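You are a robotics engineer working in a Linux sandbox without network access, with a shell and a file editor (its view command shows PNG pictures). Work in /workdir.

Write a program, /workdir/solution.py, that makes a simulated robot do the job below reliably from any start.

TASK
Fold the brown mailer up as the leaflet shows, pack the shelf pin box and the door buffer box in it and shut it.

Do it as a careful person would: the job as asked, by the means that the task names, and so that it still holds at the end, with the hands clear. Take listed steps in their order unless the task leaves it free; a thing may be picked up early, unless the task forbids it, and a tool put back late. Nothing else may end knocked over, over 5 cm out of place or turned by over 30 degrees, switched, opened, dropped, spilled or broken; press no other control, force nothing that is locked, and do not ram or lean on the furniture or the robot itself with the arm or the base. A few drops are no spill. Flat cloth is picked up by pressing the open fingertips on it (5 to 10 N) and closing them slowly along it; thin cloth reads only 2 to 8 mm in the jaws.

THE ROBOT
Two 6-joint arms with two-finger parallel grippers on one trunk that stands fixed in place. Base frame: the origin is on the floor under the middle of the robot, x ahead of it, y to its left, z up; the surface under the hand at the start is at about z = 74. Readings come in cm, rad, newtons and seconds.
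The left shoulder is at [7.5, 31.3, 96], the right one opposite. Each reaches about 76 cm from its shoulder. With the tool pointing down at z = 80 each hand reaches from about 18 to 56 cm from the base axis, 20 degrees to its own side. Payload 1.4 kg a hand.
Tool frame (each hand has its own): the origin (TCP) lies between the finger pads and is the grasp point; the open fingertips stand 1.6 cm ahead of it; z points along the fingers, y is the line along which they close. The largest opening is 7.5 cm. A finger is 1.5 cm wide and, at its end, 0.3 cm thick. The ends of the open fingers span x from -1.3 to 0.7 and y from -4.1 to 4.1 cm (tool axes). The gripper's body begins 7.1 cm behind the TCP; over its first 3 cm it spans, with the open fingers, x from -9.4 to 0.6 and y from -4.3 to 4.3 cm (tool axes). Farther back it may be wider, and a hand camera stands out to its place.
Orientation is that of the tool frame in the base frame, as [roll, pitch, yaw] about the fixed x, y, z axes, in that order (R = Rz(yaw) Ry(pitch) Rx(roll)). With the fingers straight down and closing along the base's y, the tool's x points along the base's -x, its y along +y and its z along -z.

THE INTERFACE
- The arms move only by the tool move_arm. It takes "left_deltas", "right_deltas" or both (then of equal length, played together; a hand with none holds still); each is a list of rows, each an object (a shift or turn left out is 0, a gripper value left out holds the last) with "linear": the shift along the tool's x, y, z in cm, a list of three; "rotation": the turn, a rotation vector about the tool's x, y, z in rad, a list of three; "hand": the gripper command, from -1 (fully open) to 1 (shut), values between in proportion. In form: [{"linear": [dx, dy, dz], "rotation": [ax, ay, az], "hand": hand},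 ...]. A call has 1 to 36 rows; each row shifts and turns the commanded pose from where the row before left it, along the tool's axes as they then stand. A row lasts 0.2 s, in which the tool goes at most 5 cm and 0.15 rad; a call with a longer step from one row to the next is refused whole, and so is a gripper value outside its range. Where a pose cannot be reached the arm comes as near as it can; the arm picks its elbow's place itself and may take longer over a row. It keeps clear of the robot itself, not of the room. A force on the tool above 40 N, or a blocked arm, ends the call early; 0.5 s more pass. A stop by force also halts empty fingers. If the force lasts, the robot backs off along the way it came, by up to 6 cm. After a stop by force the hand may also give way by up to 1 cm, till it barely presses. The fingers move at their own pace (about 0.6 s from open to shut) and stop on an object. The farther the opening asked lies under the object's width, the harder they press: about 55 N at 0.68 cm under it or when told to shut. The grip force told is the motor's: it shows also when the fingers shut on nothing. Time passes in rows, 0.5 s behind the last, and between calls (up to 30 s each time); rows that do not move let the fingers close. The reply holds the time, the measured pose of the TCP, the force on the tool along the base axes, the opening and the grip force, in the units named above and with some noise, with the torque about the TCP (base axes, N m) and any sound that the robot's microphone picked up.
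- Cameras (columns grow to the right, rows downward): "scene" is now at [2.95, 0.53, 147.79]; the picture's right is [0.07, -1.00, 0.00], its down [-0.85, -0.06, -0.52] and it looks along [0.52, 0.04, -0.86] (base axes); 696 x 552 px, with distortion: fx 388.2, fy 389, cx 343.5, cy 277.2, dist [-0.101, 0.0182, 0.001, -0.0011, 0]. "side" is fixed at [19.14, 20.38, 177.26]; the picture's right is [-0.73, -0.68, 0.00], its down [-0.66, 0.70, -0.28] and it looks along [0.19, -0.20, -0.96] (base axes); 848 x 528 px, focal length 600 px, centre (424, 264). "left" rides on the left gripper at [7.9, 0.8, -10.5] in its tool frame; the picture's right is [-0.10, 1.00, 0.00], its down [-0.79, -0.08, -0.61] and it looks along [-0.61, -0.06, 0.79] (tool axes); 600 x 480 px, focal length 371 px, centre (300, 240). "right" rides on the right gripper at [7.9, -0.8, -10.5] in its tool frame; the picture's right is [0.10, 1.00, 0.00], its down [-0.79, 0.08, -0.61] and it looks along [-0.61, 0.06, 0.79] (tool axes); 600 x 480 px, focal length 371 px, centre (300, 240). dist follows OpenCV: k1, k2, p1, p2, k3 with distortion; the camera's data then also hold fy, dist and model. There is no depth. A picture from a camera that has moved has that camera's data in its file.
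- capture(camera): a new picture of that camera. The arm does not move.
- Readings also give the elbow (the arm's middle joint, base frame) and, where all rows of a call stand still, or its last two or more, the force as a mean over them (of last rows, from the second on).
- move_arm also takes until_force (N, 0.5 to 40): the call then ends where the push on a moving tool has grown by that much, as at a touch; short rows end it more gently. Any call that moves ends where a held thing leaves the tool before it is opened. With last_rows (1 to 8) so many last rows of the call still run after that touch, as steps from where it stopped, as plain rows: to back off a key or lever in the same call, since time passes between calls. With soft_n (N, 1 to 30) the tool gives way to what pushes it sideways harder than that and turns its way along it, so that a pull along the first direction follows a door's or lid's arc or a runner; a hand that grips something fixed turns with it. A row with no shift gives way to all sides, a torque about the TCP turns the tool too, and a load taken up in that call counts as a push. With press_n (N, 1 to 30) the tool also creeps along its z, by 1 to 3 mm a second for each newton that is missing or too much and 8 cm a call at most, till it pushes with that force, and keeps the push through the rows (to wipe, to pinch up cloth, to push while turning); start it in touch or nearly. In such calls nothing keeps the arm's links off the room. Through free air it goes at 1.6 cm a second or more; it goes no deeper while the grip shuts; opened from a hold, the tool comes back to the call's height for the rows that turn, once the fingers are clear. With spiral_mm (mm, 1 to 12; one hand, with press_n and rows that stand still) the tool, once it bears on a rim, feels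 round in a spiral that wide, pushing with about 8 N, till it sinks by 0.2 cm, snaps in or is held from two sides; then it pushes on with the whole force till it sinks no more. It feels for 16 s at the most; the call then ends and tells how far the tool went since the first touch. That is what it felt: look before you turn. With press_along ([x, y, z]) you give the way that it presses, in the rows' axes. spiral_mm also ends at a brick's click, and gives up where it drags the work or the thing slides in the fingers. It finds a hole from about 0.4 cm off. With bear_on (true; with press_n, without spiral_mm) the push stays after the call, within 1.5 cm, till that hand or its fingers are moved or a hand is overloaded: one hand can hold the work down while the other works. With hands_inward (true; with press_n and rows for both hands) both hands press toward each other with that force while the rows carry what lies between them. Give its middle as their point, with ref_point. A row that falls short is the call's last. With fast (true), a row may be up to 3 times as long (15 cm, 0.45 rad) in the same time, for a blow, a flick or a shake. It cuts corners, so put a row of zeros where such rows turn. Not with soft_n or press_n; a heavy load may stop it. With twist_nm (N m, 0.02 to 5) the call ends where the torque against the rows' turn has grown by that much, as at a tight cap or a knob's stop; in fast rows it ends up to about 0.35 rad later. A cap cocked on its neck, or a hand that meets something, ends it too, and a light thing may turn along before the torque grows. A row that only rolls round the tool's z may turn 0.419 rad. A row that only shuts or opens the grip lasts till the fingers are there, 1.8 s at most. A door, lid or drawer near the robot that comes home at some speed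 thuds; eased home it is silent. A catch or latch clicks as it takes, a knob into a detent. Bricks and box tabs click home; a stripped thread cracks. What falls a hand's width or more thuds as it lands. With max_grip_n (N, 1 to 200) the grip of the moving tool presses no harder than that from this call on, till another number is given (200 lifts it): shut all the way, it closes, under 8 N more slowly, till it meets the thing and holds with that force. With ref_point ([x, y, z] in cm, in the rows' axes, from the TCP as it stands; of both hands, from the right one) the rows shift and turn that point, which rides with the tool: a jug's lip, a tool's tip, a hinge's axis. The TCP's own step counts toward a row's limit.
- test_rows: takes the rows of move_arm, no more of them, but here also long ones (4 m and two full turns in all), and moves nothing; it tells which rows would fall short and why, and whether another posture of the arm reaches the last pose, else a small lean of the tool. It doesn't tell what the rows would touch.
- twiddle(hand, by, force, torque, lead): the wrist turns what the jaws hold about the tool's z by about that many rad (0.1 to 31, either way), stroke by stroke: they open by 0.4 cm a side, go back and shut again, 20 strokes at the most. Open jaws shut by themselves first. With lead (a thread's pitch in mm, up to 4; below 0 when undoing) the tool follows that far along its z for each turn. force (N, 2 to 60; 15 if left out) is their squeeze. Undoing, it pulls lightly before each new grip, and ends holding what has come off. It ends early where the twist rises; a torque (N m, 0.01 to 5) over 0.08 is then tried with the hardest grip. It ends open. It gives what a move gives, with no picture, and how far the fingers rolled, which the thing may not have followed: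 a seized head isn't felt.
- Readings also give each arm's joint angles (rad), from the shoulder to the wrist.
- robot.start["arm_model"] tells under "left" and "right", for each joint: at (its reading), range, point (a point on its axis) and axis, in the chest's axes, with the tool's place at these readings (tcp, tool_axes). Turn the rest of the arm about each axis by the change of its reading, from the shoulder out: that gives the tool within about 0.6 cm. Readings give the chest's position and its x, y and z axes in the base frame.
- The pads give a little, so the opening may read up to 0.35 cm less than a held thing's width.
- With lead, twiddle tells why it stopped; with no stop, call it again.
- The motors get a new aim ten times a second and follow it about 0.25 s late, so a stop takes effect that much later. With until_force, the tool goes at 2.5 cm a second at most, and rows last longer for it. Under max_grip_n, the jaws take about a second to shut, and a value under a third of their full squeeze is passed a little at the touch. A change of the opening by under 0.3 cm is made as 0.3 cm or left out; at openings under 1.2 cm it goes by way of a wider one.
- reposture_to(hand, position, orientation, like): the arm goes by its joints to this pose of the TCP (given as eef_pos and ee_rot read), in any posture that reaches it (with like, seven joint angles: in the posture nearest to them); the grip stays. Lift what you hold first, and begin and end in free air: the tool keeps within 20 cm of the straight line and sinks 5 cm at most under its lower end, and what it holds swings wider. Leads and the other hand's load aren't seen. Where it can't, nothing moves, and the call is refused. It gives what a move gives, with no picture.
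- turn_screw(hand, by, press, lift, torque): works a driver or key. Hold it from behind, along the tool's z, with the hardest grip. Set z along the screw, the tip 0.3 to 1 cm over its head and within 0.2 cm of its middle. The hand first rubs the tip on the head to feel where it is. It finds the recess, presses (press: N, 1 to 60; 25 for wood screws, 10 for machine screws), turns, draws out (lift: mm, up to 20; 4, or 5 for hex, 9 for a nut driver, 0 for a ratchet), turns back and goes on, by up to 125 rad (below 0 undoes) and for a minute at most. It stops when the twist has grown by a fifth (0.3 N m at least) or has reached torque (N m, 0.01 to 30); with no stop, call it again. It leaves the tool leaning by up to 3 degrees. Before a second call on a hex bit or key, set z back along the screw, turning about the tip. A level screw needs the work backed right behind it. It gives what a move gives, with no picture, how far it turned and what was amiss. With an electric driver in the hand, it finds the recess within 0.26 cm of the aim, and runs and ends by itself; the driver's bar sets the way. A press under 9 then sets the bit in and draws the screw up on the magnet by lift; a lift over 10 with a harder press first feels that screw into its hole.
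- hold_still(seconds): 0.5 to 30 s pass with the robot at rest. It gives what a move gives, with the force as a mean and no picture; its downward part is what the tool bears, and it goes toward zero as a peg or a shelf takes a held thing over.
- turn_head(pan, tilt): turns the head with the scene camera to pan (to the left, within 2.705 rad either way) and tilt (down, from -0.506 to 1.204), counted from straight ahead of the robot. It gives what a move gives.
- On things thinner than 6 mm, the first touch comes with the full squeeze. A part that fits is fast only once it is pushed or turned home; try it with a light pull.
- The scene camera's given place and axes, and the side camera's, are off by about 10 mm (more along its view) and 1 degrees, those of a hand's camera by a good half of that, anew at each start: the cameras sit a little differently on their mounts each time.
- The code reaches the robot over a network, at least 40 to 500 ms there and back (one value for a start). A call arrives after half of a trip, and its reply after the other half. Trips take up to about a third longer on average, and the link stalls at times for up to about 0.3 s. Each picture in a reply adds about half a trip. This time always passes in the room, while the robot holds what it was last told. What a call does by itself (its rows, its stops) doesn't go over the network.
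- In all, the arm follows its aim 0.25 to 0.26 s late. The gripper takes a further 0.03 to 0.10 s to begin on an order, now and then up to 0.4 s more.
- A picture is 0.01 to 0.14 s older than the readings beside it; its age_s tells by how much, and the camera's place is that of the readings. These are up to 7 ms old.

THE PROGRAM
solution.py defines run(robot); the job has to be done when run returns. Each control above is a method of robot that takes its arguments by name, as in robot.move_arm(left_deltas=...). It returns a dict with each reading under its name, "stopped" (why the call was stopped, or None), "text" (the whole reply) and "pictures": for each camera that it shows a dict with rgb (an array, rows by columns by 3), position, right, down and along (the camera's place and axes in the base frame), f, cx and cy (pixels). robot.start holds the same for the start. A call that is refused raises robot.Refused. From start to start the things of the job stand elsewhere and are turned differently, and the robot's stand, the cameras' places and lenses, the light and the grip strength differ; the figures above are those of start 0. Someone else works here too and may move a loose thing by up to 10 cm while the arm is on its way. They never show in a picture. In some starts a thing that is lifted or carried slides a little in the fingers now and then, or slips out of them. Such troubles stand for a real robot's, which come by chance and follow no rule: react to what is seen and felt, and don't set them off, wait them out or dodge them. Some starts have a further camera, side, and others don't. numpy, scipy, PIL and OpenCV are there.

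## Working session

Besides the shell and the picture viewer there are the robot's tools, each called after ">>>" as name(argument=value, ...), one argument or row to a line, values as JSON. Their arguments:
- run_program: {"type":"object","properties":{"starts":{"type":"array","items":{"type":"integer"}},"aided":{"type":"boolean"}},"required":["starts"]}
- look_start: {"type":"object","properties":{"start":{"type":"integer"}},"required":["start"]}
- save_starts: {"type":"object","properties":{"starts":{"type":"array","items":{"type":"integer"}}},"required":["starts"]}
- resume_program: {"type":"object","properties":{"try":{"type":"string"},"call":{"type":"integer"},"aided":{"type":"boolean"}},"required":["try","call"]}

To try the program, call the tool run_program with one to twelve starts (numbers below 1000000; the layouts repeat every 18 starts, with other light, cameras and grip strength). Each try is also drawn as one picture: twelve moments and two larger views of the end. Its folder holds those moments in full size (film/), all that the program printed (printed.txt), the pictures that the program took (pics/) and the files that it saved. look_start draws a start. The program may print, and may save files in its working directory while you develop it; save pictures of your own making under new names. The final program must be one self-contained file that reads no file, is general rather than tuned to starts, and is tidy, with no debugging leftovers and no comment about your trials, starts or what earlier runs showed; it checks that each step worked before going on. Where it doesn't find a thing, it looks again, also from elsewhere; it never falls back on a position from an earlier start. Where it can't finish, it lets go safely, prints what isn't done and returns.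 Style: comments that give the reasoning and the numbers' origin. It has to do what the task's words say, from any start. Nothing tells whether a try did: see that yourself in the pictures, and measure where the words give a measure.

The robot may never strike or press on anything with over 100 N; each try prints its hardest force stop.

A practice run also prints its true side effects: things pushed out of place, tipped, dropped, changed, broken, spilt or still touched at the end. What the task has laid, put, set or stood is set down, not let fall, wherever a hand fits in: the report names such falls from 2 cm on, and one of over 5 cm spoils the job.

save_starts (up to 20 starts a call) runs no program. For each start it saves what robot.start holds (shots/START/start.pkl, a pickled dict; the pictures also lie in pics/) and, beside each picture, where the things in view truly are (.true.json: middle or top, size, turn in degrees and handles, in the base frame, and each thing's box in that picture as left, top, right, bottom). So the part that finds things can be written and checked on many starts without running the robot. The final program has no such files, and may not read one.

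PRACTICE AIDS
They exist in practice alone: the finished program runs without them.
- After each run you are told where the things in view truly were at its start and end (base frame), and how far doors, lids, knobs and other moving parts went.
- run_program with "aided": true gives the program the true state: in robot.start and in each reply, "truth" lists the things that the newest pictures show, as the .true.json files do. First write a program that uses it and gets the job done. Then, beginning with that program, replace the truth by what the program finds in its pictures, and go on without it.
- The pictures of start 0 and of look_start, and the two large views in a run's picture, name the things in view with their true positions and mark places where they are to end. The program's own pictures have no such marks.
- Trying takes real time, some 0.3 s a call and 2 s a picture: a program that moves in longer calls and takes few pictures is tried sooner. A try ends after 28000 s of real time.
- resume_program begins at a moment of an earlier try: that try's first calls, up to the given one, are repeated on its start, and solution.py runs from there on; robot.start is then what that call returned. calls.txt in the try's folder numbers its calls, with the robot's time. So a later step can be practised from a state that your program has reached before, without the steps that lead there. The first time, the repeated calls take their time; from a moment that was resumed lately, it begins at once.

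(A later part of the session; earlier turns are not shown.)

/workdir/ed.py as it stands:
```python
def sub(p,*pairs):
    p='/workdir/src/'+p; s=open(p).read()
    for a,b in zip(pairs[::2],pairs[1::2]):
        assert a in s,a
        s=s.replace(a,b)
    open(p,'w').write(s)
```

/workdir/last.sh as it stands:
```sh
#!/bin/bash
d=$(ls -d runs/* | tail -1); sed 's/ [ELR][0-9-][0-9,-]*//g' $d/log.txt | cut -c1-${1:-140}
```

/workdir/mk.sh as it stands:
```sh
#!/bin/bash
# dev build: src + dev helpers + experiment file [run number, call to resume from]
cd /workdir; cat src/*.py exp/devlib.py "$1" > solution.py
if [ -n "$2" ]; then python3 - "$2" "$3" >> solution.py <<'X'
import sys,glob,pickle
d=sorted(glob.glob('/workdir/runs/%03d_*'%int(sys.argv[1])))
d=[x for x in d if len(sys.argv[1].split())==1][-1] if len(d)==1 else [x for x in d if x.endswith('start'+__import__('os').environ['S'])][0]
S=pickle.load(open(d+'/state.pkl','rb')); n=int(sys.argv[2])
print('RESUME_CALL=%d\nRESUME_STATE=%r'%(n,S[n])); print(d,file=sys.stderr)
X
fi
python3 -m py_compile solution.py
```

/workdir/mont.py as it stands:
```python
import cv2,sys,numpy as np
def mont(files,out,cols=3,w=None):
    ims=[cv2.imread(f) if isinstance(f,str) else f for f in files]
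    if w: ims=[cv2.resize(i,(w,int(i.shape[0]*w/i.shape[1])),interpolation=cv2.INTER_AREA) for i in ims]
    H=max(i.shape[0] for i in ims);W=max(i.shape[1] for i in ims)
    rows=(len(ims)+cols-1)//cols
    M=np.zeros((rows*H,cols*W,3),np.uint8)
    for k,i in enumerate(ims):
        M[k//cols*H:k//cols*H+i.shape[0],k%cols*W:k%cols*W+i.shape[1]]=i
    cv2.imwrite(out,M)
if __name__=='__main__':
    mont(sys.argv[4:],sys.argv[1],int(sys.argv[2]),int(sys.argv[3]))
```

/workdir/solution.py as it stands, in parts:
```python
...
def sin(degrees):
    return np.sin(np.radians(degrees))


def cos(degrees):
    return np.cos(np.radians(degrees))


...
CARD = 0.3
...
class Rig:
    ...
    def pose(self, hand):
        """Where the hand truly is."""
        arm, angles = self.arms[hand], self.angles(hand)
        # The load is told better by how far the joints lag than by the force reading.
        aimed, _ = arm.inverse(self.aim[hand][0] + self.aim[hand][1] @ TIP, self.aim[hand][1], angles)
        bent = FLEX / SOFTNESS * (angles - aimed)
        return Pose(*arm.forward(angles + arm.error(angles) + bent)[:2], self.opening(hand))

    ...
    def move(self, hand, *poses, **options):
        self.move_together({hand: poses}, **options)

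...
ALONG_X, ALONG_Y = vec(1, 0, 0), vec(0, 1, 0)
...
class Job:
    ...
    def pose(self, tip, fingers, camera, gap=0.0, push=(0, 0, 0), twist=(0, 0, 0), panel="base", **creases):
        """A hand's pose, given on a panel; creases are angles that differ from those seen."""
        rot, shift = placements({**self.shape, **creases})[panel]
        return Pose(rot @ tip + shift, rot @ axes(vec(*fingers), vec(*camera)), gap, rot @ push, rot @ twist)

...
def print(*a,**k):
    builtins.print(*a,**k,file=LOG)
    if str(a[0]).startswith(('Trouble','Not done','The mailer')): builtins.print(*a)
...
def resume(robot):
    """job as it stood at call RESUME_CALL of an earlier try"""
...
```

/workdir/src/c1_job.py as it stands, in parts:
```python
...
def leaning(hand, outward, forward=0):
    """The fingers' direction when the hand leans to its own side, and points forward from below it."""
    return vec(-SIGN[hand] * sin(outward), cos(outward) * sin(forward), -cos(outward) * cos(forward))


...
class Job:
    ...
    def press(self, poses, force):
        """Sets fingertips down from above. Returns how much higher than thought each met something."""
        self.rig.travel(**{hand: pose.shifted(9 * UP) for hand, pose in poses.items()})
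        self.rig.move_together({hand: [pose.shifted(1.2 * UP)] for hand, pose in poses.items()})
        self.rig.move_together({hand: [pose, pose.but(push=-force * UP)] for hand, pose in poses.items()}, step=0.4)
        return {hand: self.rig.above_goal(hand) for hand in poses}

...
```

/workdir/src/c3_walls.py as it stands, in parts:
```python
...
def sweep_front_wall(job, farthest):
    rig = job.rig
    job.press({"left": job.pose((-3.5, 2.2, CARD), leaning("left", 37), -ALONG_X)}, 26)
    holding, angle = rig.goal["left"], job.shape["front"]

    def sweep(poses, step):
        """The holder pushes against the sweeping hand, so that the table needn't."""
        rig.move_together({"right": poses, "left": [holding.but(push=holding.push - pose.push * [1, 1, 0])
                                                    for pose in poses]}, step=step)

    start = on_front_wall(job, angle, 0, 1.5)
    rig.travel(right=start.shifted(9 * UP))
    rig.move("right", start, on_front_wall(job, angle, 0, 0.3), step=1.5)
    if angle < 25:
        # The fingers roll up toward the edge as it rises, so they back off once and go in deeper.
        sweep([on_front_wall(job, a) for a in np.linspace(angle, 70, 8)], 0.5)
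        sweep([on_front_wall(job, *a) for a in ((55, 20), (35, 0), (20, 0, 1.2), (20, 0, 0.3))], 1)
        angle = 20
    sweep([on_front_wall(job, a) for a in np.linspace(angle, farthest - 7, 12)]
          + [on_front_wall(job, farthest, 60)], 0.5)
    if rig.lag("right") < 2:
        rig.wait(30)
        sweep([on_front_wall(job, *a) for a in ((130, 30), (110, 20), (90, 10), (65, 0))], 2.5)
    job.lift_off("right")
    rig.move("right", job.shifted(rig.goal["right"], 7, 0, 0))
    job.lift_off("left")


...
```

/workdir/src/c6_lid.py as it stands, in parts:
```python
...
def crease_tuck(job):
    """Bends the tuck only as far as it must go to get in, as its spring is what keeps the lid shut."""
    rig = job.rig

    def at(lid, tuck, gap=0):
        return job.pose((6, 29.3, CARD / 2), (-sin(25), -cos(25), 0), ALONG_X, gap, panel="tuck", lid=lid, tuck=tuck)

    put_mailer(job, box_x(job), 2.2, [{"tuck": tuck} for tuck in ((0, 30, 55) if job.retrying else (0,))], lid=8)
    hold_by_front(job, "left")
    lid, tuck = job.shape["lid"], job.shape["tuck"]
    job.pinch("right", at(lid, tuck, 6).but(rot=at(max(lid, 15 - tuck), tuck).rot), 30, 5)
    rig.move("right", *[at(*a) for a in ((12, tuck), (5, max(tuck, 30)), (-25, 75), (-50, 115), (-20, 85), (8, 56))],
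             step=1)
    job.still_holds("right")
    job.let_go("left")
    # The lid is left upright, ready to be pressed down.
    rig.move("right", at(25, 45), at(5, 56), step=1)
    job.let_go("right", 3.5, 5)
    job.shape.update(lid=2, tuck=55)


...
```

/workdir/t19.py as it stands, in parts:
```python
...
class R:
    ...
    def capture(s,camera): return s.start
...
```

```bash
cd /workdir && cat src/b3_rig.py src/b2_arm.py
```

```text
class Trouble(Exception):
    """A step could not be done."""


class Stopped(Trouble):
    """The robot ended a move early."""


class Pose:
    """Where a hand's tip is to be, its axes, its opening, and its push (N) and twist (N cm) there."""

    def __init__(self, tip, rot, gap=0.0, push=(0, 0, 0), twist=(0, 0, 0)):
        self.tip, self.rot, self.gap, self.push, self.twist = vec(*tip), rot, gap, vec(*push), vec(*twist)

    def but(self, **changes):
        return Pose(**{**vars(self), **changes})

    def shifted(self, by):
        return self.but(tip=self.tip + by)

    def back(self, way):
        return self.shifted(-way * self.rot[:, 2])

    def eased(self):
        return self.but(push=(0, 0, 0), twist=(0, 0, 0))

    def toward(self, other, t):
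        rot = self.rot @ exp_rot(t * log_rot(self.rot.T @ other.rot))
        return Pose(rot=rot, **{name: value + t * (vars(other)[name] - value)
                                for name, value in vars(self).items() if name != "rot"})

    def rows_to(self, other, step):
        """Rows needed to get there; a turn counts as the way of a point 25 cm out."""
        way = max(np.linalg.norm(other.tip - self.tip), 25 * np.linalg.norm(log_rot(self.rot.T @ other.rot)))
        return max(1, int(np.ceil(max(way / step, np.linalg.norm(other.push - self.push) / 4,
                                      abs(other.gap - self.gap) / (2.5 * step)))))


class Rig:
    """The robot, moved in true poses."""

    def __init__(self, robot):
        self.robot, self.reading, self.clicks = robot, robot.start, 0
        chest = vec(*robot.start["chest position"])
        self.arms = {h: Arm(robot.start["arm_model"][h], chest) for h in HANDS}
        self.mounts = {name: np.zeros(6) for name in HANDS + ("scene",)}
        self.aim, self.goal, self.guess, self.adrift = {}, {}, {}, set()
        for hand in HANDS:
            self.restart(hand, self.opening(hand))

    def angles(self, hand):
        return vec(*self.reading[hand + "_joint angles"])[JOINTS]

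    def opening(self, hand):
        return self.reading[hand + "_finger_gap"]

    def grip(self, hand):
        return self.reading[hand + "_gripper_force"]

    def pose(self, hand):
        """Where the hand truly is."""
        arm, angles = self.arms[hand], self.angles(hand)
        # The load is told better by how far the joints lag than by the force reading.
        aimed, _ = arm.inverse(self.aim[hand][0] + self.aim[hand][1] @ TIP, self.aim[hand][1], angles)
        bent = FLEX / SOFTNESS * (angles - aimed)
        return Pose(*arm.forward(angles + arm.error(angles) + bent)[:2], self.opening(hand))

    def lag(self, hand):
        """How far the tip stands off its goal. A push that meets nothing carries it well beyond."""
        return np.linalg.norm(self.pose(hand).tip - self.goal[hand].tip)

    def above_goal(self, hand):
        return self.pose(hand).tip[2] - self.goal[hand].tip[2]

    def restart(self, hand, gap):
        """After a stop the robot counts its rows from where the hand stands."""
        rot = Rotation.from_euler("xyz", self.reading[hand + "_ee_rot"]).as_matrix()
        self.aim[hand] = vec(*self.reading[hand + "_eef_pos"]), rot
        self.goal[hand] = Pose(*self.aim[hand], gap)
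        self.retell(hand)

    def retell(self, hand):
        """Takes the goal from where the hand stands."""
        self.guess[hand] = self.angles(hand) + self.arms[hand].error(self.angles(hand))
        self.goal[hand] = Pose(*self.arms[hand].forward(self.guess[hand])[:2], self.goal[hand].gap)

    def rows(self, hand, poses):
        """The rows for these poses, each with the aim and the angles that it leaves."""
        arm, angles, (place, rot), out = self.arms[hand], self.guess[hand], self.aim[hand], []
        for pose in poses:
            angles, miss = arm.inverse(pose.tip, pose.rot, angles)
            if miss > 1.0:
                raise Trouble(f"the {hand} hand can't reach {np.round(pose.tip, 1)}")
            # A soft joint pushes by being aimed beyond where it can go.
            lead = (SOFTNESS + FLEX) * (arm.forward(angles)[2].T @ np.r_[pose.push, pose.twist])
            tip, new_rot, _ = arm.forward(np.clip(angles - arm.error(angles) + lead, *arm.limits))
            new_place = tip - new_rot @ TIP
            shift, spin = new_place - place, log_rot(rot.T @ new_rot)
            count = int(max(np.linalg.norm(shift) / 4.9, np.linalg.norm(spin) / 0.148)) + 1
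            for _ in range(count):
                row = {"linear": (rot.T @ shift / count).tolist(), "rotation": (spin / count).tolist(),
                       "hand": float(np.clip(1 - 2 * pose.gap / OPEN, -1, 1))}
                place, rot = place + shift / count, rot @ exp_rot(spin / count)
                out.append((row, (place, rot), angles, pose))
        return out

    def note(self, reply):
        """Counts the clicks that were heard."""
        self.clicks += sum(line.count("click") for line in reply["text"].splitlines() if line.startswith("heard"))
        return reply

    def play(self, tracks, **options):
        """Plays a pose a row."""
        rows = {hand: self.rows(hand, poses) for hand, poses in tracks.items()}
        length = max(map(len, rows.values()))
        for hand, steps in rows.items():
            steps += [({"hand": steps[-1][0]["hand"]},) + steps[-1][1:]] * (length - len(steps))
        for first in range(0, length, 36):
            part = {hand: steps[first:first + 36] for hand, steps in rows.items()}
            self.reading = self.note(self.robot.move_arm(
                **{hand + "_deltas": [step[0] for step in steps] for hand, steps in part.items()}, **options))
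            for hand, steps in part.items():
                _, self.aim[hand], self.guess[hand], self.goal[hand] = steps[-1]
            why = self.reading["stopped"]
            if why or "out of reach" in self.reading["text"]:
                self.recover(HANDS if why else part, part)
                raise Stopped(why or "a hand fell short")

    def recover(self, hands, moving):
        """A stop also takes the push from the hand that stood still, so that gets it back, unless it was overloaded."""
        goals, why = dict(self.goal), self.reading["text"]
        for hand in hands:
            self.restart(hand, goals[hand].gap)
            self.adrift.add(hand)
        for hand in hands:
            if hand not in moving and goals[hand].push.any() and f"({hand} hand)" not in why:
                self.move(hand, goals[hand])

    def move(self, hand, *poses, **options):
        self.move_together({hand: poses}, **options)

    def move_together(self, ways, step=2.5, **options):
        """Each hand goes through its poses in straight lines, in time with the other, step cm a row."""
        tracks, last = {hand: [] for hand in ways}, dict(self.goal)
        for poses in zip(*ways.values()):
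            count = max(last[hand].rows_to(pose, step) for hand, pose in zip(ways, poses))
            for hand, pose in zip(ways, poses):
                tracks[hand] += [last[hand].toward(pose, (k + 1) / count) for k in range(count)]
                last[hand] = pose
        self.play(tracks, **options)

    def joint_track(self, hand, pose):
        """Poses on the way that turns each joint evenly, which no joint's end can cut off."""
        arm, begin, first = self.arms[hand], self.guess[hand], self.goal[hand]
        end, miss = arm.inverse(pose.tip, pose.rot, arm.facing(pose.tip, pose.rot))
        if miss > 1.0:
            raise Trouble(f"the {hand} hand can't reach {np.round(pose.tip, 1)}")
        count = int(max(np.linalg.norm(pose.tip - first.tip) / 3.5, np.linalg.norm(end - begin) / 0.13)) + 1
        return [Pose(*arm.forward(begin + (end - begin) * k / count)[:2], pose.gap) for k in range(1, count + 1)]

    def travel(self, **poses):
        """Free moves of one hand or both."""
        self.play({hand: self.joint_track(hand, pose) for hand, pose in poses.items()})
        # A call that was cut short leaves the robot's aim uncertain, till a move to an absolute pose sets it.
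        for hand in self.adrift & set(poses):
            self.adrift.remove(hand)
            place, rot = self.aim[hand]
            with suppress(self.robot.Refused):
                self.reading = self.robot.reposture_to(
                    hand=hand, position=place.tolist(), like=self.reading[hand + "_joint angles"],
                    orientation=Rotation.from_matrix(rot).as_euler("xyz").tolist())

    def wait(self, seconds):
        self.reading = self.note(self.robot.hold_still(seconds=seconds))

    def shut(self, hand, pose, force):
        """Under a limit on the grip the jaws are slow, so this waits till they stand still. Returns the opening."""
        self.move(hand, *[pose] * 6, max_grip_n=force)
        before = OPEN + 1
        while before - self.opening(hand) > 0.08 and self.opening(hand) > 0.3:
            before = self.opening(hand)
            self.wait(0.5)
        return self.opening(hand)

    def turn_head(self, pan):
        """A tilt of 1 rad has the whole table in view."""
        self.reading = self.note(self.robot.turn_head(pan=pan, tilt=1.0))

    def look(self, camera):
        """A picture, with its camera where it truly is."""
        view = View(self.note(self.robot.capture(camera=camera))["pictures"][camera])
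        if camera in HANDS:
            view.angles = self.angles(camera)
            tip, rot, _ = self.arms[camera].forward(view.angles)
            view.mount = rot.T @ (view.position - tip), rot.T @ view.axes
            view.given = self.hand_camera(camera, view, self.arms[camera].zero, np.zeros(6))
            grey = cv2.GaussianBlur(view.rgb.mean(2), (0, 0), 2)
            fingers = grey < 0.42 * np.percentile(grey, 85)
            view.hidden = cv2.dilate(fingers.astype(np.uint8), np.ones((5, 5)))
        else:
            view.given = view.position, view.axes
        view.position, view.axes = nudged(view.given, self.mounts[camera])
        self.hide_robot(view, camera)
        return view

    def hand_camera(self, hand, view, zero, mount):
        arm = self.arms[hand]
        tip, rot, _ = arm.forward(view.angles + arm.error(view.angles, zero))
        return nudged((tip + rot @ view.mount[0], rot @ view.mount[1]), mount)

    def hide_robot(self, view, camera):
        """Marks what the trunk's deck and the arms cover in the head's picture."""
        if camera != "scene":
            return
        deck = np.array([(x, y, 89.3) for x in (0, 16.8) for y in (-42, 42)])
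        fill_hull(view.hidden, view.project(deck))
        ball = np.array([unit(v) for v in np.mgrid[-1:2, -1:2, -1:2].reshape(3, -1).T if v.any()])
        for hand in HANDS:
            pose, elbow = self.pose(hand), vec(*self.reading[hand + "_elbow"])
            palm, wrist = (pose.tip + pose.rot @ vec(-4.5, 0, -back) for back in (11, 27))
            shoulder = self.arms[hand].points[0] * [1, 1, 0] + vec(0, 0, 96)
            links = [(shoulder, 6, elbow, 6.5), (elbow, 8, wrist, 7.5), (wrist, 6.5, palm, 7.5),
                     (palm, 7.5, pose.tip, 1 + pose.gap / 2), (palm, 4, pose.tip + pose.rot @ vec(8.5, 0, -12.5), 2.5)]
            for a, size_a, b, size_b in links:
                fill_hull(view.hidden, view.project(np.vstack([a + size_a * ball, b + size_b * ball])))


# ---------------------------------------------------------------- the arms

HANDS = ("left", "right")
SIGN = {"left": -1, "right": 1}     # of x in the mailer frame
JOINTS = [0, 1, 3, 4, 5, 6]         # the third of the seven readings is no joint
TIP = vec(0.1, 0, 1.6)              # midway between the fingers' ends, in the tool frame
OPEN = 7.5
# Found by pressing a fingertip on the table: how far each joint stays behind its
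# aim, and how far it bends on top of what it reads, in rad for each N cm.
SOFTNESS = 0.01 / vec(300, 360, 350, 20, 16, 10)
FLEX = 0.01 / vec(1500, 1800, 1200, 150, 90, 100)
WEIGHT = vec(0, 0, -10)             # of wrist and gripper, in N


class Arm:
    """One arm's kinematics. Angles called true have the zero errors and the bending added."""

    def __init__(self, model, chest):
        self.rest = vec(*model["at"])[JOINTS]
        self.limits = np.array(model["range"], float)[JOINTS].T
        self.points = np.array(model["point"], float)[JOINTS] + chest
        self.axes = np.array([unit(a) for a in np.array(model["axis"], float)[JOINTS]])
        u, _, vt = np.linalg.svd(np.array(model["tool_axes"], float).T)
        self.tool = vec(*model["tcp"]) + chest, u @ vt
        self.zero = np.zeros(6)

    def forward(self, angles):
        """The tip's place, the tool's axes, and the Jacobian (tip's shift, then turn)."""
        rot, shift = np.eye(3), np.zeros(3)
        points, spins = np.zeros((6, 3)), np.zeros((6, 3))
        for i in range(6):
            points[i], spins[i] = rot @ self.points[i] + shift, rot @ self.axes[i]
            step = exp_rot(spins[i] * (angles[i] - self.rest[i]))
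            rot, shift = step @ rot, step @ (shift - points[i]) + points[i]
        tip = rot @ (self.tool[0] + self.tool[1] @ TIP) + shift
        return tip, rot @ self.tool[1], np.hstack([np.cross(spins, tip - points), spins]).T

    def inverse(self, tip, rot, angles):
        """Angles for a pose, from a guess near them, and by how many cm they miss it."""
        scale = vec(1, 1, 1, 20, 20, 20)
        for _ in range(40):
            at, axes_at, jacobian = self.forward(angles)
            miss = np.r_[tip - at, cv2.Rodrigues(rot @ axes_at.T)[0].ravel()] * scale
            if np.abs(miss).max() < 0.005:
                break
            jacobian = jacobian * scale[:, None]
            step = np.linalg.solve(jacobian.T @ jacobian + 0.3 * np.eye(6), jacobian.T @ miss)
            angles = np.clip(angles + step * min(1, 0.4 / np.abs(step).max()), *self.limits)
        return angles, np.linalg.norm(miss)

    def facing(self, tip, rot):
        """A guess for inverse: elbow up, turned toward the place, the wrist rolled to suit."""
        out = tip - 25 * rot[:, 2] - self.points[0]
        angles = vec(np.arctan2(out[1], out[0]) * self.axes[0, 2], 0.6, 1.7, 0.8, np.pi / 2, 0)
        _, at, jacobian = self.forward(angles)
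        swung = exp_rot(np.cross(at[:, 2], rot[:, 2])) @ at
        roll = np.arctan2(np.cross(swung[:, 0], rot[:, 0]) @ rot[:, 2], swung[:, 0] @ rot[:, 0])
        angles[5] = roll * np.sign(jacobian[3:, 5] @ at[:, 2])
        return np.clip(angles, *self.limits)

    def error(self, angles, zero=None):
        """True angles less read ones, for the unloaded arm."""
        _, rot, jacobian = self.forward(angles)
        torque = jacobian.T @ np.r_[WEIGHT, np.cross(-15.6 * rot[:, 2], WEIGHT)]
        return (self.zero if zero is None else zero) + FLEX * torque
```

```bash
cd /workdir && grep -n "def hold_by_front" -A16 src/*.py; grep -n "hold_by_front(" src/*.py; sed -n '378,386p' runs/113_start622881/calls.txt | cut -c1-200; ls runs/113_start622881/film; ls exp
```

```text
src/c2_place.py:71:def hold_by_front(job, hand):
src/c2_place.py-72-    """Grips the front wall of the box and bears down."""
src/c2_place.py-73-    job.rig.travel(**{hand: on_front(job, hand, 4).back(7).shifted(12 * UP)})
src/c2_place.py-74-    job.pinch(hand, on_front(job, hand, 4), FULL_GRIP)
src/c2_place.py-75-    job.rig.move(hand, on_front(job, hand).but(push=-12 * UP))
src/c2_place.py-76-
src/c2_place.py-77-
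src/c2_place.py-78-def tow_mailer(job, target):
src/c2_place.py-79-    """Once a side has locked the front wall, one hand takes the box along by that wall."""
src/c2_place.py-80-    hand, way = "left" if job.shape["y"] > 0 else "right", []
src/c2_place.py-81-    hold_by_front(job, hand)
src/c2_place.py-82-    for place in list(places_toward(job, target)):
src/c2_place.py-83-        job.shape.update(place)
src/c2_place.py-84-        way.append(on_front(job, hand).but(push=-2 * UP))
src/c2_place.py-85-    job.rig.move(hand, *way, step=0.8)
src/c2_place.py-86-    job.let_go(hand)
src/c2_place.py-87-
src/c2_place.py:71:def hold_by_front(job, hand):
src/c2_place.py:81:    hold_by_front(job, hand)
src/c4_sides.py:58:    hold_by_front(job, "right")
src/c5_pack.py:69:    hold_by_front(job, OTHER[hand])
src/c6_lid.py:33:    hold_by_front(job, OTHER[hand])
src/c6_lid.py:61:    hold_by_front(job, "left")
378 966.8 s move_arm
379 968.3 s move_arm
380 972.3 s move_arm
381 980.2 s move_arm
382 982.2 s move_arm
383 984.5 s move_arm
384 985.9 s move_arm
385 988.8 s move_arm
386 990.6 s move_arm
00_0s.png
01_75s.png
02_141s.png
03_319s.png
04_490s.png
05_638s.png
06_739s.png
07_792s.png
08_868s.png
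09_950s.png
10_1042s.png
11_1113s.png
all.py
common.py
devlib.py
e1.py
e10.py
e11.py
e12.py
e2.py
e3.py
e4.py
e5.py
e6.py
e7.py
e8.py
e9.py
f1.py
f2.py
g1.py
g2.py
g3.py
g4.py
g5.py
g6.py
g7.py
h1.py
h2.py
h3.py
h4.py
h5.py
h6.py
h7.py
h8.py
h9.py
i1.py
i2.py
i3.py
i4.py
j1.py
k.py
k2.py
probe.py
tk.py
```

```bash
cd /workdir && sed -n 55,76p src/c2_place.py; cat > exp/k.py <<'E'
def run(robot):
    job=resume(robot); rig=job.rig
    def at(lid, tuck, gap=0):
        return job.pose((6, 29.3, CARD / 2), (-sin(25), -cos(25), 0), ALONG_X, gap, panel="tuck", lid=lid, tuck=tuck)
    tuck=0
    for a in ((6,0),(12, tuck), (8,15),(5, max(tuck, 30)), (-10,52),(-25, 75), (-38,95),(-50, 115), (-20, 85), (-6,70),(8, 56)):
        rig.move("right",at(*a),step=1); print(a, rig.reading['left_elbow'], rig.reading['right_elbow'])
        for c in ('scene','side','right'):
            try: robot.capture(camera=c)
            except Exception as e: pass
E
S=622881 ./mk.sh exp/k.py 113 380; grep -c ^RESUME_CALL solution.py
```

```text
        raise Trouble("the mailer lies where the hands can't both bear on it")
    ways = {hand: tips[:count, spot] for hand, spot in zip(HANDS, pair)}
    rots = {hand: turn(ALONG_X, 14 * SIGN[hand]) @ DOWN for hand in HANDS}
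    higher = job.press({hand: Pose(way[0], rots[hand]) for hand, way in ways.items()}, 11)
    slide(job, {hand: way + higher[hand] * UP for hand, way in ways.items()},
          {hand: [rots[hand]] * count for hand in HANDS}, 11)
    job.shape.update(places[count - 1])


def on_front(job, hand, gap=0, **creases):
    """Leaning well to its side, the hand is out of the lid's way."""
    s = SIGN[hand]
    return job.pose((s * 6.5, -HALF_Y - 3.85, CARD / 2), (-s * sin(38), cos(38), 0), s * ALONG_X, gap,
                    panel="front", **creases)


def hold_by_front(job, hand):
    """Grips the front wall of the box and bears down."""
    job.rig.travel(**{hand: on_front(job, hand, 4).back(7).shifted(12 * UP)})
    job.pinch(hand, on_front(job, hand, 4), FULL_GRIP)
    job.rig.move(hand, on_front(job, hand).but(push=-12 * UP))

1/workdir/runs/113_start622881
```

>>> resume_program(
  try="113_start622881",
  call=380,
  aided=true,
)

```text
start 622881: the program ran to its end; ended at 996 s after 44 calls; force stops 1, the hardest at 40 N; side effects: spares front is still touched; spares flap is still touched; picture: runs/114_start622881/film.png
truly, at the start (base frame, cm): brown mailer middle [26.9, 11.8, 74.1], turned -107.0 degrees; shelf pin box middle [42.6, 38.3, 74.9], turned 132.0 degrees; brown mailer inside top [27.3, 11.7, 74.3], turned -107.0 degrees; door buffer box middle [53.5, -11.9, 74.9], turned -132.0 degrees; brown mailer left inner wall middle [32.9, 31.8, 74.1], turned to 0.0 degrees (shut 90.0, open 0.0); brown mailer right inner wall middle [20.9, -8.2, 74.1], turned to 0.0 degrees (shut 90.0, open 0.0); brown mailer left wall top middle [32.0, 28.6, 74.1], turned to 0.0 degrees (shut 90.0, open 0.0); brown mailer left front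 ear middle [21.5, 27.5, 74.1], turned to -0.0 degrees (shut 90.0, open 0.0); brown mailer right wall top middle [21.9, -4.9, 74.1], turned to 0.0 degrees (shut 90.0, open 0.0); brown mailer right back ear middle [32.3, -3.9, 74.1], turned to 0.0 degrees (shut 90.0, open 0.0); brown mailer right lid wing middle [42.2, -5.4, 74.1], turned to 0.0 degrees (shut 90.0, open 0.0); brown mailer left outer wall middle [31.0, 25.2, 74.1], turned to 0.0 degrees (shut 90.0, open 0.0); brown mailer right outer wall middle [22.9, -1.6, 74.1], turned to 0.0 degrees (shut 90.0, open 0.0)
truly, at the end (base frame, cm): brown mailer middle [42.7, 0.6, 74.2], turned -92.0 degrees; shelf pin box middle [43.0, 4.6, 75.3], turned 178.0 degrees; brown mailer inside top [43.1, 0.6, 74.3], turned -92.0 degrees; door buffer box middle [42.9, -3.3, 75.2], turned 178.0 degrees; brown mailer left front ear middle [39.5, 11.2, 77.2], turned to 89.6 degrees (shut 90.0, open 0.0); brown mailer tuck flap middle [45.6, 0.5, 94.6], turned to 60.0 degrees (shut 90.0, open 0.0); brown mailer left inner wall middle [43.1, 10.7, 77.3], turned to 87.8 degrees (shut 90.0, open 0.0); brown mailer left wall top middle [43.1, 11.1, 80.4], turned to 91.5 degrees (shut 90.0, open 0.0); brown mailer left outer wall middle [43.1, 11.4, 77.3], turned to 89.6 degrees (shut 90.0, open 0.0); brown mailer front wall middle [36.0, 0.9, 77.3], turned to 90.0 degrees (shut 90.0, open 0.0); brown mailer right lid wing middle [46.0, -9.2, 86.9], turned to 92.1 degrees (shut 90.0, open 0.0); brown mailer left back ear middle [46.8, 11.0, 77.2], turned to 89.6 degrees (shut 90.0, open 0.0); brown mailer lid middle [48.8, 0.3, 86.9], turned to 5.0 degrees (shut 90.0, open 0.0); brown mailer left lid wing middle [46.8, 10.1,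 86.9], turned to 92.0 degrees (shut 90.0, open 0.0); brown mailer back wall middle [49.3, 0.3, 77.3], turned to 90.0 degrees (shut 90.0, open 0.0); leaflet middle [72.6, -5.5, 87.3], turned -92.0 degrees
truly, parts that move: brown mailer left inner wall turns from 90 (shut) to 0 (open) degrees: 0 at the start, 0 to 103.6 on the way, 87.8 at the end; brown mailer right inner wall turns from 90 (shut) to 0 (open) degrees: 0 at the start, 0 to 110.9 on the way, 88.8 at the end; brown mailer left wall top turns from 90 (shut) to 0 (open) degrees: 0 at the start, -0.1 to 99.1 on the way, 91.5 at the end; brown mailer left front ear turns from 90 (shut) to 0 (open) degrees: -0 at the start, -27.2 to 159.7 on the way, 89.6 at the end; brown mailer right wall top turns from 90 (shut) to 0 (open) degrees: 0 at the start, -0.1 to 99 on the way, 90.6 at the end; brown mailer right back ear turns from 90 (shut) to 0 (open) degrees: 0 at the start, -21.4 to 154.9 on the way, 89.6 at the end; brown mailer right lid wing turns from 90 (shut) to 0 (open) degrees: 0 at the start, 0 to 166.5 on the way, 92.1 at the end; brown mailer left outer wall turns from 90 (shut) to 0 (open) degrees: 0 at the start, 0 to 90.5 on the way, 89.6 at the end
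```

```bash
cd /workdir && ./last.sh 170; ls runs/114_start622881/pics | head -50 | tr '\n' ' '
```

```text
#381  r 5.7,5.3,22.9 e-0.3,0.4,0.2 F-2,3,2 g0.23/28.2 | T 42.9 0.9 -91 f90 b90 l6 W92,92
(6, 0) [18.2, 23.9, 119.71] [20.6, -21.59, 117.8]
#382  r 5.7,3.6,22.6 e-0.3,0.3,0.2 F-3,4,4 g0.23/28.6 | T 42.9 0.9 -91 f90 b90 l12 W92,92
(12, 0) [18.2, 23.9, 119.71] [16.89, -23.21, 120.11]
#383  r 5.7,3.2,22.5 e-0.3,-0.3,0.1 F-1,2,6 g0.23/28.9 | T 42.9 0.9 -91 f90 b90 l12 t10 W92,92
(8, 15) [18.2, 23.9, 119.71] [13.63, -24.72, 121.4]
#384  r 5.8,3.6,22.3 e-0.2,0.0,0.2 F-1,2,6 g0.25/29.2 | T 42.9 0.9 -91 f90 b89 l9 t26 W92,92
(5, 30) [18.2, 23.9, 119.71] [10.88, -26.19, 122.09]
#385  r 5.9,6.7,22.1 e-0.1,0.1,0.3 F3,-3,4 g0.25/29.3 | T 42.9 0.9 -91 f90 b89 l-6 t48 W92,92
(-10, 52) [18.2, 23.9, 119.71] [11.8, -25.81, 121.9]
#386  r 6.0,9.7,20.7 e-0.0,0.2,0.3 F2,-2,4 g0.25/28.2 | T 42.9 0.9 -91 f90 b88 l-21 t72 W92,92
(-25, 75) [18.2, 23.9, 119.71] [13.2, -24.91, 121.51]
#387  r 5.9,12.0,19.1 e-0.1,0.2,0.5 F-1,-1,3 g0.25/28.9 | T 42.9 0.9 -91 f90 b87 l-33 t92 W92,92
(-38, 95) [18.2, 23.9, 119.71] [15.2, -23.7, 120.81]
#388  r 5.9,13.8,16.7 e-0.1,0.2,0.5 F3,-3,4 g0.23/28.3 | T 42.9 0.9 -91 f90 b86 l-44 t112 W92,92
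(-50, 115) [18.2, 23.9, 119.71] [18.0, -21.8, 119.31]
#389  r 5.7,8.4,20.3 e-0.3,0.3,0.2 F-3,3,-1 g0.23/28.2 | T 42.9 0.9 -91 f90 b88 l-18 t85 W92,92
(-20, 85) [18.2, 23.9, 119.71] [12.91, -24.31, 121.49]
#390  r 5.7,5.2,21.0 e-0.3,0.2,0.1 F-2,3,1 g0.23/28.3 | T 42.9 0.9 -91 f90 b89 l-5 t70 W92,92
(-6, 70) [18.2, 23.9, 119.71] [10.51, -25.79, 122.11]
   TEXT 391 the left forearm leant on something, up to 4 N
#391  r 6.0,2.2,21.0 e-0.0,0.4,0.2 F-4,7,0 g0.23/28.8 | T 42.7 0.6 -92 f90 b90 l5 t60 W92,92
(8, 56) [18.2, 23.9, 119.71] [8.9, -26.9, 122.3]
434_scene.json 434_scene.png 435_side.json 435_side.png 436_right.json 436_right.png 438_scene.json 438_scene.png 439_side.json 439_side.png 440_right.json 440_right.png 442_scene.json 442_scene.png 443_side.json 443_side.png 444_right.json 444_right.png 446_scene.json 446_scene.png 447_side.json 447_side.png 448_right.json 448_right.png 450_scene.json 450_scene.png 451_side.json 451_side.png 452_right.json 452_right.png 454_scene.json 454_scene.png 455_side.json 455_side.png 456_right.json 456_right.png 458_scene.json 458_scene.png 459_side.json 459_side.png 460_right.json 460_right.png 462_scene.json 462_scene.png 463_side.json 463_side.png 464_right.json 464_right.png 466_scene.json 466_scene.png 
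```

View /workdir/runs/114_start622881/film.png

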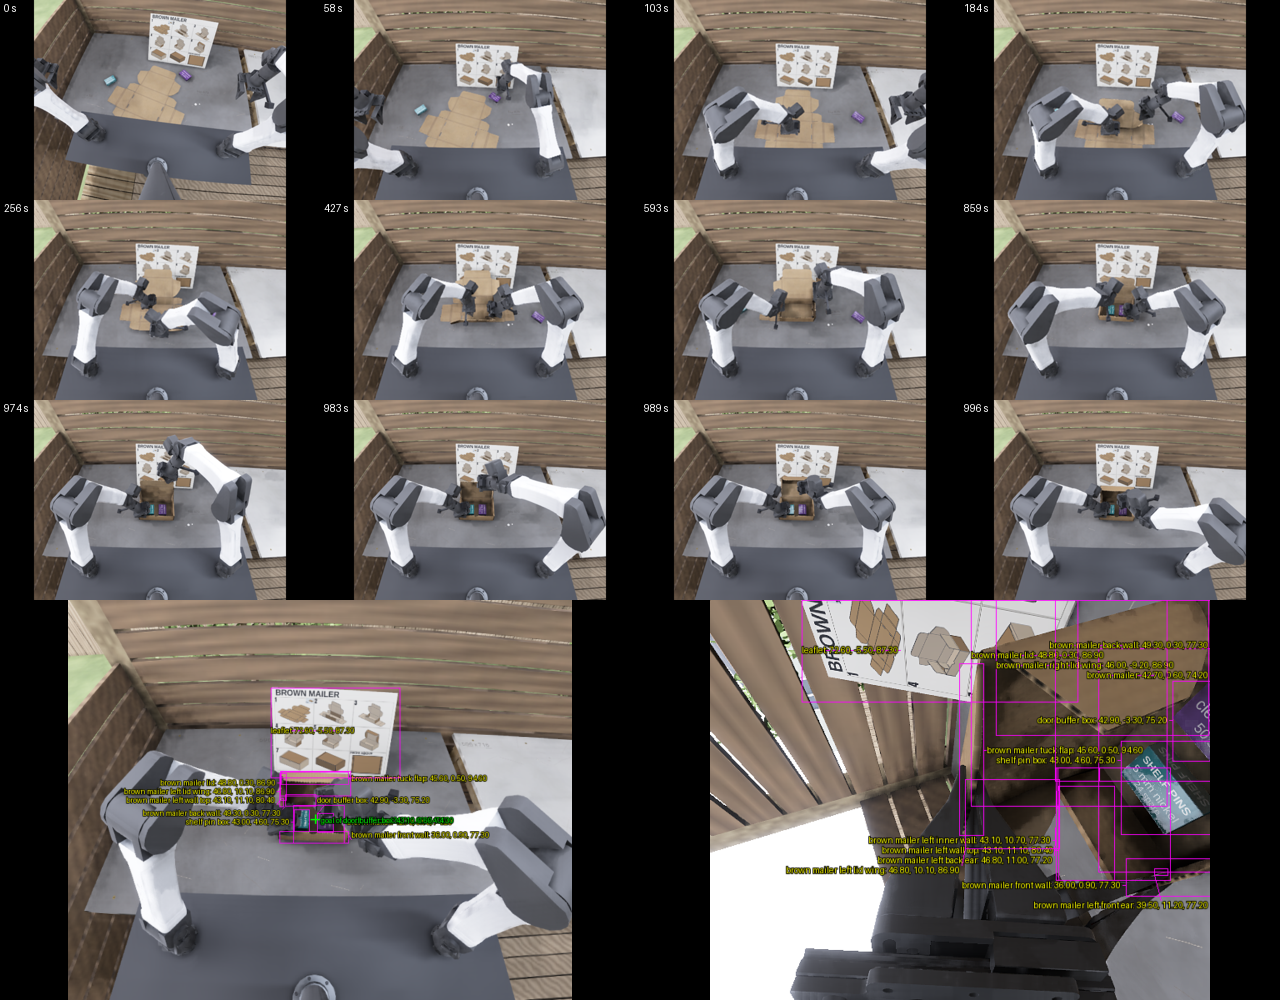

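```bash
cd /workdir && python3 - <<'E'
import glob,cv2
from mont import mont
fs=sorted(glob.glob('runs/114_start622881/pics/*.png'))[-3:]
print(fs)
a=cv2.imread(fs[0])[180:380,200:460]; b=cv2.imread(fs[1]); c=cv2.imread(fs[2])
import numpy as np
a=cv2.resize(a,(624,480),interpolation=cv2.INTER_CUBIC); b=cv2.resize(b[60:380,250:666],(624,480),interpolation=cv2.INTER_CUBIC)
cv2.imwrite('/tmp/lean.png',np.hstack([a,b,c]))
E
```

```text
['runs/114_start622881/pics/474_scene.png', 'runs/114_start622881/pics/475_side.png', 'runs/114_start622881/pics/476_right.png']
```

View /tmp/lean.png

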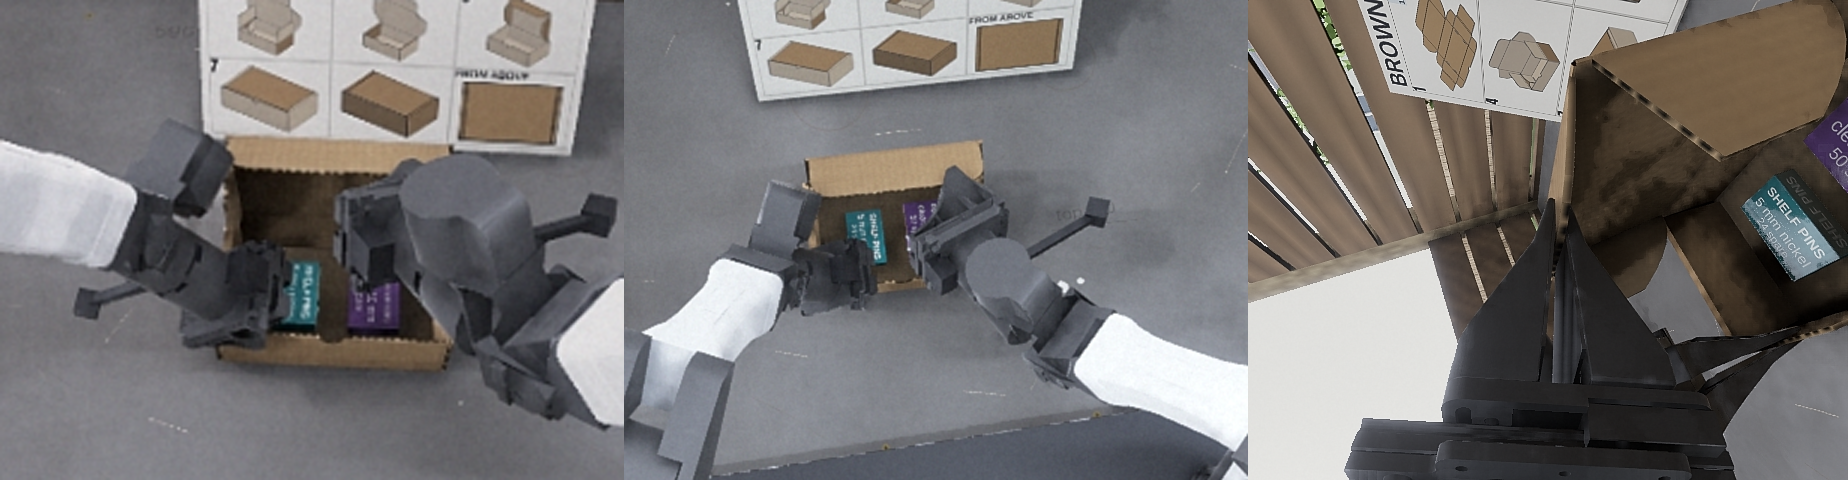

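```bash
cd /workdir && python3 - <<'E'
import glob,re,collections
import numpy as np
D=collections.defaultdict(list)
stops=collections.Counter()
for f in sorted(glob.glob('runs/09[34]_*/log.txt')+glob.glob('runs/106_*/log.txt')+glob.glob('runs/113_*/log.txt')):
    L=open(f).read().split('\n')
    for i,l in enumerate(L):
        if 'TEXT' in l and 'passed its limit' in l: stops[L[i+1].split()[1]]+=1
        m=re.match(r'#\d+ (\S+<\S+) (.*)\|',l)
        if not m: continue
        for h,F in re.findall(r'([lr]) \S+ e\S+ F(\S+)',m[2]):
            D[m[1],h].append(np.linalg.norm([float(x) for x in F.split(',')]))
for k,v in sorted(D.items(),key=lambda kv:-np.max(kv[1]))[:14]:
    print(k,len(v),np.percentile(v,[5,25,50,75,95,100]).round(0))
print(stops)
for f in sorted(glob.glob('runs/106_*/log.txt')+glob.glob('runs/113_*/log.txt')):
    L=[l for l in open(f) if 'sweep_front_wall' in l]
    g=lambda l:re.search(r' l \S+ e(\S+) F(\S+)',l)
    print(f[14:20],[g(l)[2] for l in L if g(l) and l.split()[1].startswith(('press','sweep<'))][2:7], [g(l)[1] for l in L if g(l) and l.split()[1].startswith(('press','sweep<'))][2:7:3], [re.search(r'T (\S+ \S+ \S+ f\d+)',l)[1] for l in L if g(l) and l.split()[1].startswith(('press','sweep<'))][2:7:3])
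E
grep -h "Trouble\|limit" runs/{095,098,099,107}_*/printed.txt | cut -c1-170
```

```text
('curl_side<fold_side', 'r') 48 [ 3.  4.  5.  6.  7. 38.]
('sweep<sweep_front_wall', 'l') 174 [25. 27. 28. 31. 33. 38.]
('snap_tabs<fold_side', 'r') 399 [ 1.  3.  4.  5. 19. 33.]
('press<sweep_front_wall', 'l') 132 [ 1.  2.  4. 27. 30. 33.]
('press<crease_front_wall', 'l') 126 [ 2.  3.  4. 26. 28. 31.]
('curl_wing<<genexpr>', 'r') 210 [ 2. 16. 20. 23. 28. 29.]
('snap_tabs<fold_side', 'l') 402 [ 1.  3.  4.  5. 27. 29.]
('press<fold_ears', 'l') 126 [ 1.  2.  4. 24. 27. 29.]
('press<fold_back_wall', 'l') 126 [ 1.  2.  2. 25. 28. 29.]
('press<seat_tabs', 'l') 126 [ 1.  2.  6. 23. 26. 28.]
('press<fold_ears', 'r') 126 [ 1.  2.  5. 22. 26. 28.]
('press<seat_tabs', 'r') 126 [ 1.  2.  6. 22. 25. 27.]
('slide<drag_mailer', 'r') 224 [ 9. 11. 13. 15. 20. 25.]
('slide<drag_mailer', 'l') 224 [ 9. 12. 14. 16. 21. 24.]
Counter({'sweep<sweep_front_wall': 2, 'snap_tabs<fold_side': 1})
720499 ['-2,-1,28', '-0,6,26', '-1,-2,28', '-4,3,32', '-1,-2,28'] ['0.2,-0.7,-0.1', '0.2,-0.5,-0.2'] ['41.1 1.3 -91 f12', '41.1 1.3 -91 f144']
721/lo ['-2,-0,30', '-4,4,32', '-2,-2,29', '-4,5,32', '-2,-3,30'] ['0.1,-0.2,-0.1', '0.0,-0.1,-0.2'] ['41.2 1.1 -92 f12', '41.2 1.1 -92 f142']
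726/lo ['-1,-0,27', '-1,2,24', '-0,-1,26', '-2,8,25', '-1,-2,26'] ['0.3,-0.5,-0.1', '0.4,-0.6,-0.6'] ['41.8 -0.5 -93 f10', '41.9 -0.5 -92 f143']
729/lo ['-3,1,29', '-5,5,34', '-4,-3,32', '-6,4,33', '-4,-2,31'] ['-0.0,-0.5,0.1', '0.1,-0.3,0.0'] ['41.8 0.6 -91 f12', '41.8 0.6 -91 f143']
731/lo ['-1,-2,27', '-3,3,28', '-2,-1,28', '-5,5,32', '-1,-2,28'] ['-0.1,-0.4,-0.3', '-0.0,-0.3,-0.4'] ['42.5 1.0 -93 f12', '42.5 1.0 -93 f142']
735/lo ['-2,-1,28', '-3,2,27', '-1,-3,27', '-3,8,28', '-1,-2,26'] ['-0.1,-0.4,-0.1', '-0.1,-0.2,-0.2'] ['41.2 0.9 -89 f12', '41.3 0.9 -89 f143']
129082 ['-1,-1,28', '-4,2,27', '-2,0,28', '-3,1,28', '-1,-3,27'] ['0.1,-0.5,0.1', '0.2,-0.4,-0.2'] ['42.3 -0.3 -91 f11', '42.3 -0.3 -91 f143']
144036 ['-1,0,27', '-2,5,28', '-1,-2,27', '-2,7,25', '-3,-1,27'] ['-0.3,-0.4,-0.1', '0.1,-0.3,-0.2'] ['41.9 -1.3 -93 f12', '41.9 -1.3 -93 f143']
144748 ['-3,-2,30', '-5,6,34', '-4,-3,33', '-6,3,37', '-3,-4,34'] ['0.2,-0.6,0.1', '0.3,-0.4,0.1'] ['40.6 1.3 -94 f13', '40.6 1.3 -94 f143']
188147 ['-1,-1,28', '-2,7,26', '-2,-3,30', '-4,6,30', '0,-0,27'] ['-0.2,-0.4,-0.2', '-0.1,-0.2,-0.2'] ['41.7 0.8 -92 f12', '41.7 0.7 -92 f141']
389546 ['-2,-2,28', '-4,6,31', '-4,-1,30', '-4,2,33', '-3,-3,32'] ['-0.1,-0.6,-0.2', '-0.1,-0.2,-0.2'] ['40.8 1.6 -90 f10', '40.8 1.6 -89 f144']
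431985 ['-0,-1,28', '-1,6,30', '-1,-3,29', '-4,7,32', '-3,-1,29'] ['0.2,-0.7,-0.0', '0.4,-0.5,-0.1'] ['42.5 1.2 -94 f14', '42.6 1.1 -94 f142']
518335 ['-2,0,27', '-4,5,29', '-2,-2,28', '-4,2,30', '-2,-3,29'] ['-0.1,-0.4,-0.1', '-0.1,-0.3,-0.3'] ['41.9 1.0 -90 f12', '42.0 0.9 -90 f144']
622881 ['-2,-0,29', '-4,6,30', '-1,-2,28', '-2,1,11', '0,1,1'] ['0.1,-0.5,-0.1', '0.0,-0.0,-0.0'] ['41.5 0.5 -91 f11', '41.8 0.4 -90 f21']
672323 ['-3,-1,33', '-6,5,35', '-2,0,33', '-3,-2,11', '-2,-4,1'] ['-0.1,-0.6,0.1', '0.0,0.0,0.0'] ['39.6 1.0 -93 f12', '40.4 1.0 -92 f121']
756726 ['-1,0,26', '-1,3,24', '-2,-2,27', '-1,7,24', '-2,-3,26'] ['-0.1,-0.5,-0.1', '0.3,-0.6,-0.4'] ['41.5 -0.5 -92 f13', '41.5 -0.6 -92 f143']
879319 ['-1,-1,27', '-2,6,26', '-1,-3,26', '-3,4,28', '-4,-1,27'] ['-0.0,-0.3,0.0', '0.0,-0.1,-0.0'] ['40.8 0.7 -90 f14', '40.8 0.6 -90 f142']
959780 ['-1,-2,26', '-1,3,25', '-2,-2,28', '-3,2,28', '-1,-1,28'] ['0.1,-0.6,-0.2', '0.4,-0.4,-0.3'] ['42.1 -0.3 -92 f11', '42.2 -0.4 -92 f144']
Trouble while trying to move the two small boxes out of the way: the shelf pin box doesn't follow the fingertip
Trouble while trying to move the two small boxes out of the way: the shelf pin box doesn't follow the fingertip
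Trouble while trying to fold up the back wall: a hand fell short
Trouble while trying to pack the shelf pin box: stopped in row 2 (left hand): the held thing left the tool; the commanded pose is now the measured one
Trouble while trying to move the two small boxes out of the way: the fingertip missed the door buffer box
Trouble while trying to fold the left side over and click it home: stopped in row 28 (left hand): the force on the tool passed its limit at 46 N (the readings are from af
Trouble while trying to shut the lid: the tuck didn't get inside the front wall
Trouble while trying to shut the lid: stopped in row 6 (right hand): the held thing left the tool; the commanded pose is now the measured one
Trouble while trying to shut the lid: stopped in row 6 (right hand): the held thing left the tool; the commanded pose is now the measured one
Trouble while trying to shut the lid: stopped in row 6 (right hand): the held thing left the tool; the commanded pose is now the measured one
Trouble while trying to fold up the back wall: stopped in row 5 (right hand): the force on the tool passed its limit at 40 N (the readings are from after the stop); the c
```

```bash
cd /workdir && python3 - <<'E'
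from ed import sub
sub('c3_walls.py','''    job.press({"left": job.pose((-3.5, 2.2, CARD), leaning("left", 37), -ALONG_X)}, 26)
''','''    # The sweep would tip the base about its back crease with some 95 N cm; this holds it down with 115.
    job.press({"left": job.pose((-3.5, 1.6, CARD), leaning("left", 37), -ALONG_X)}, 23)
''')
sub('c6_lid.py','(-20, 85), (8, 56))]','(-20, 85), (0, 58))]')
E
grep -n "^HALF_Y\|HALF_Y =\|HALF_X" src/a_geom.py | head -3; cat src/d_run.py; cat exp/all.py
```

```text
74:HALF_X, HALF_Y, WALL = 10.8, 6.65, 6.3
87:        "base": (None, None, None, both([(HALF_X, -HALF_Y), (HALF_X, HALF_Y)])),
98:        "outer": ("base", HALF_X, [(HALF_X, -6.7), (RIM_X, -6.7), (RIM_X, 6.7), (HALF_X, 6.7)]),


# ---------------------------------------------------------------- the job

STEPS = [
    ("find the blank", survey),
    ("move the two small boxes out of the way", make_room),
    ("fold up the back wall", fold_back_wall),
    ("fold up the front wall", fold_front_wall),
    *[(f"fold in the {hand} ears", partial(fold_ears, hand=hand)) for hand in HANDS[::-1]],
    ("set the front wall upright", right_front_wall),
    *[(f"fold the {hand} side over and click it home", partial(fold_side, hand=hand)) for hand in HANDS[::-1]],
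    ("seat the tabs", seat_tabs),
    *[(f"pack the {name}", partial(pack, name=name)) for name in ITEMS],
    *[(f"fold in the lid's {hand} wing", partial(crease_wing, hand=hand)) for hand in HANDS],
    ("fold in the lid's tuck", crease_tuck),
    ("shut the lid", shut_lid),
]


def work(job, steps, tries=4):
    """Does the steps in order, each again if it ran into trouble. Returns those that are left undone."""
    for number, (what, step) in enumerate(steps):
        for attempt in range(tries):
            job.retrying = attempt > 0
            try:
                step(job)
                break
            # A picture with nothing of use in it leaves empty arrays, and so ends in one of the last three.
            except (Trouble, job.rig.robot.Refused, ValueError, IndexError, cv2.error) as trouble:
                print(f"Trouble while trying to {what}: {trouble}")
                job.retreat()
        else:
            return [what for what, _ in steps[number:]]
    return []


def run(robot):
    undone = work(Job(Rig(robot)), STEPS)
    print("Not done: " + "; ".join(undone) if undone else "The mailer is folded, packed and shut.")
def run(robot): steps(resume(robot))
```

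```bash
cd /workdir && ./mk.sh exp/all.py
```

```text
(no output)
```

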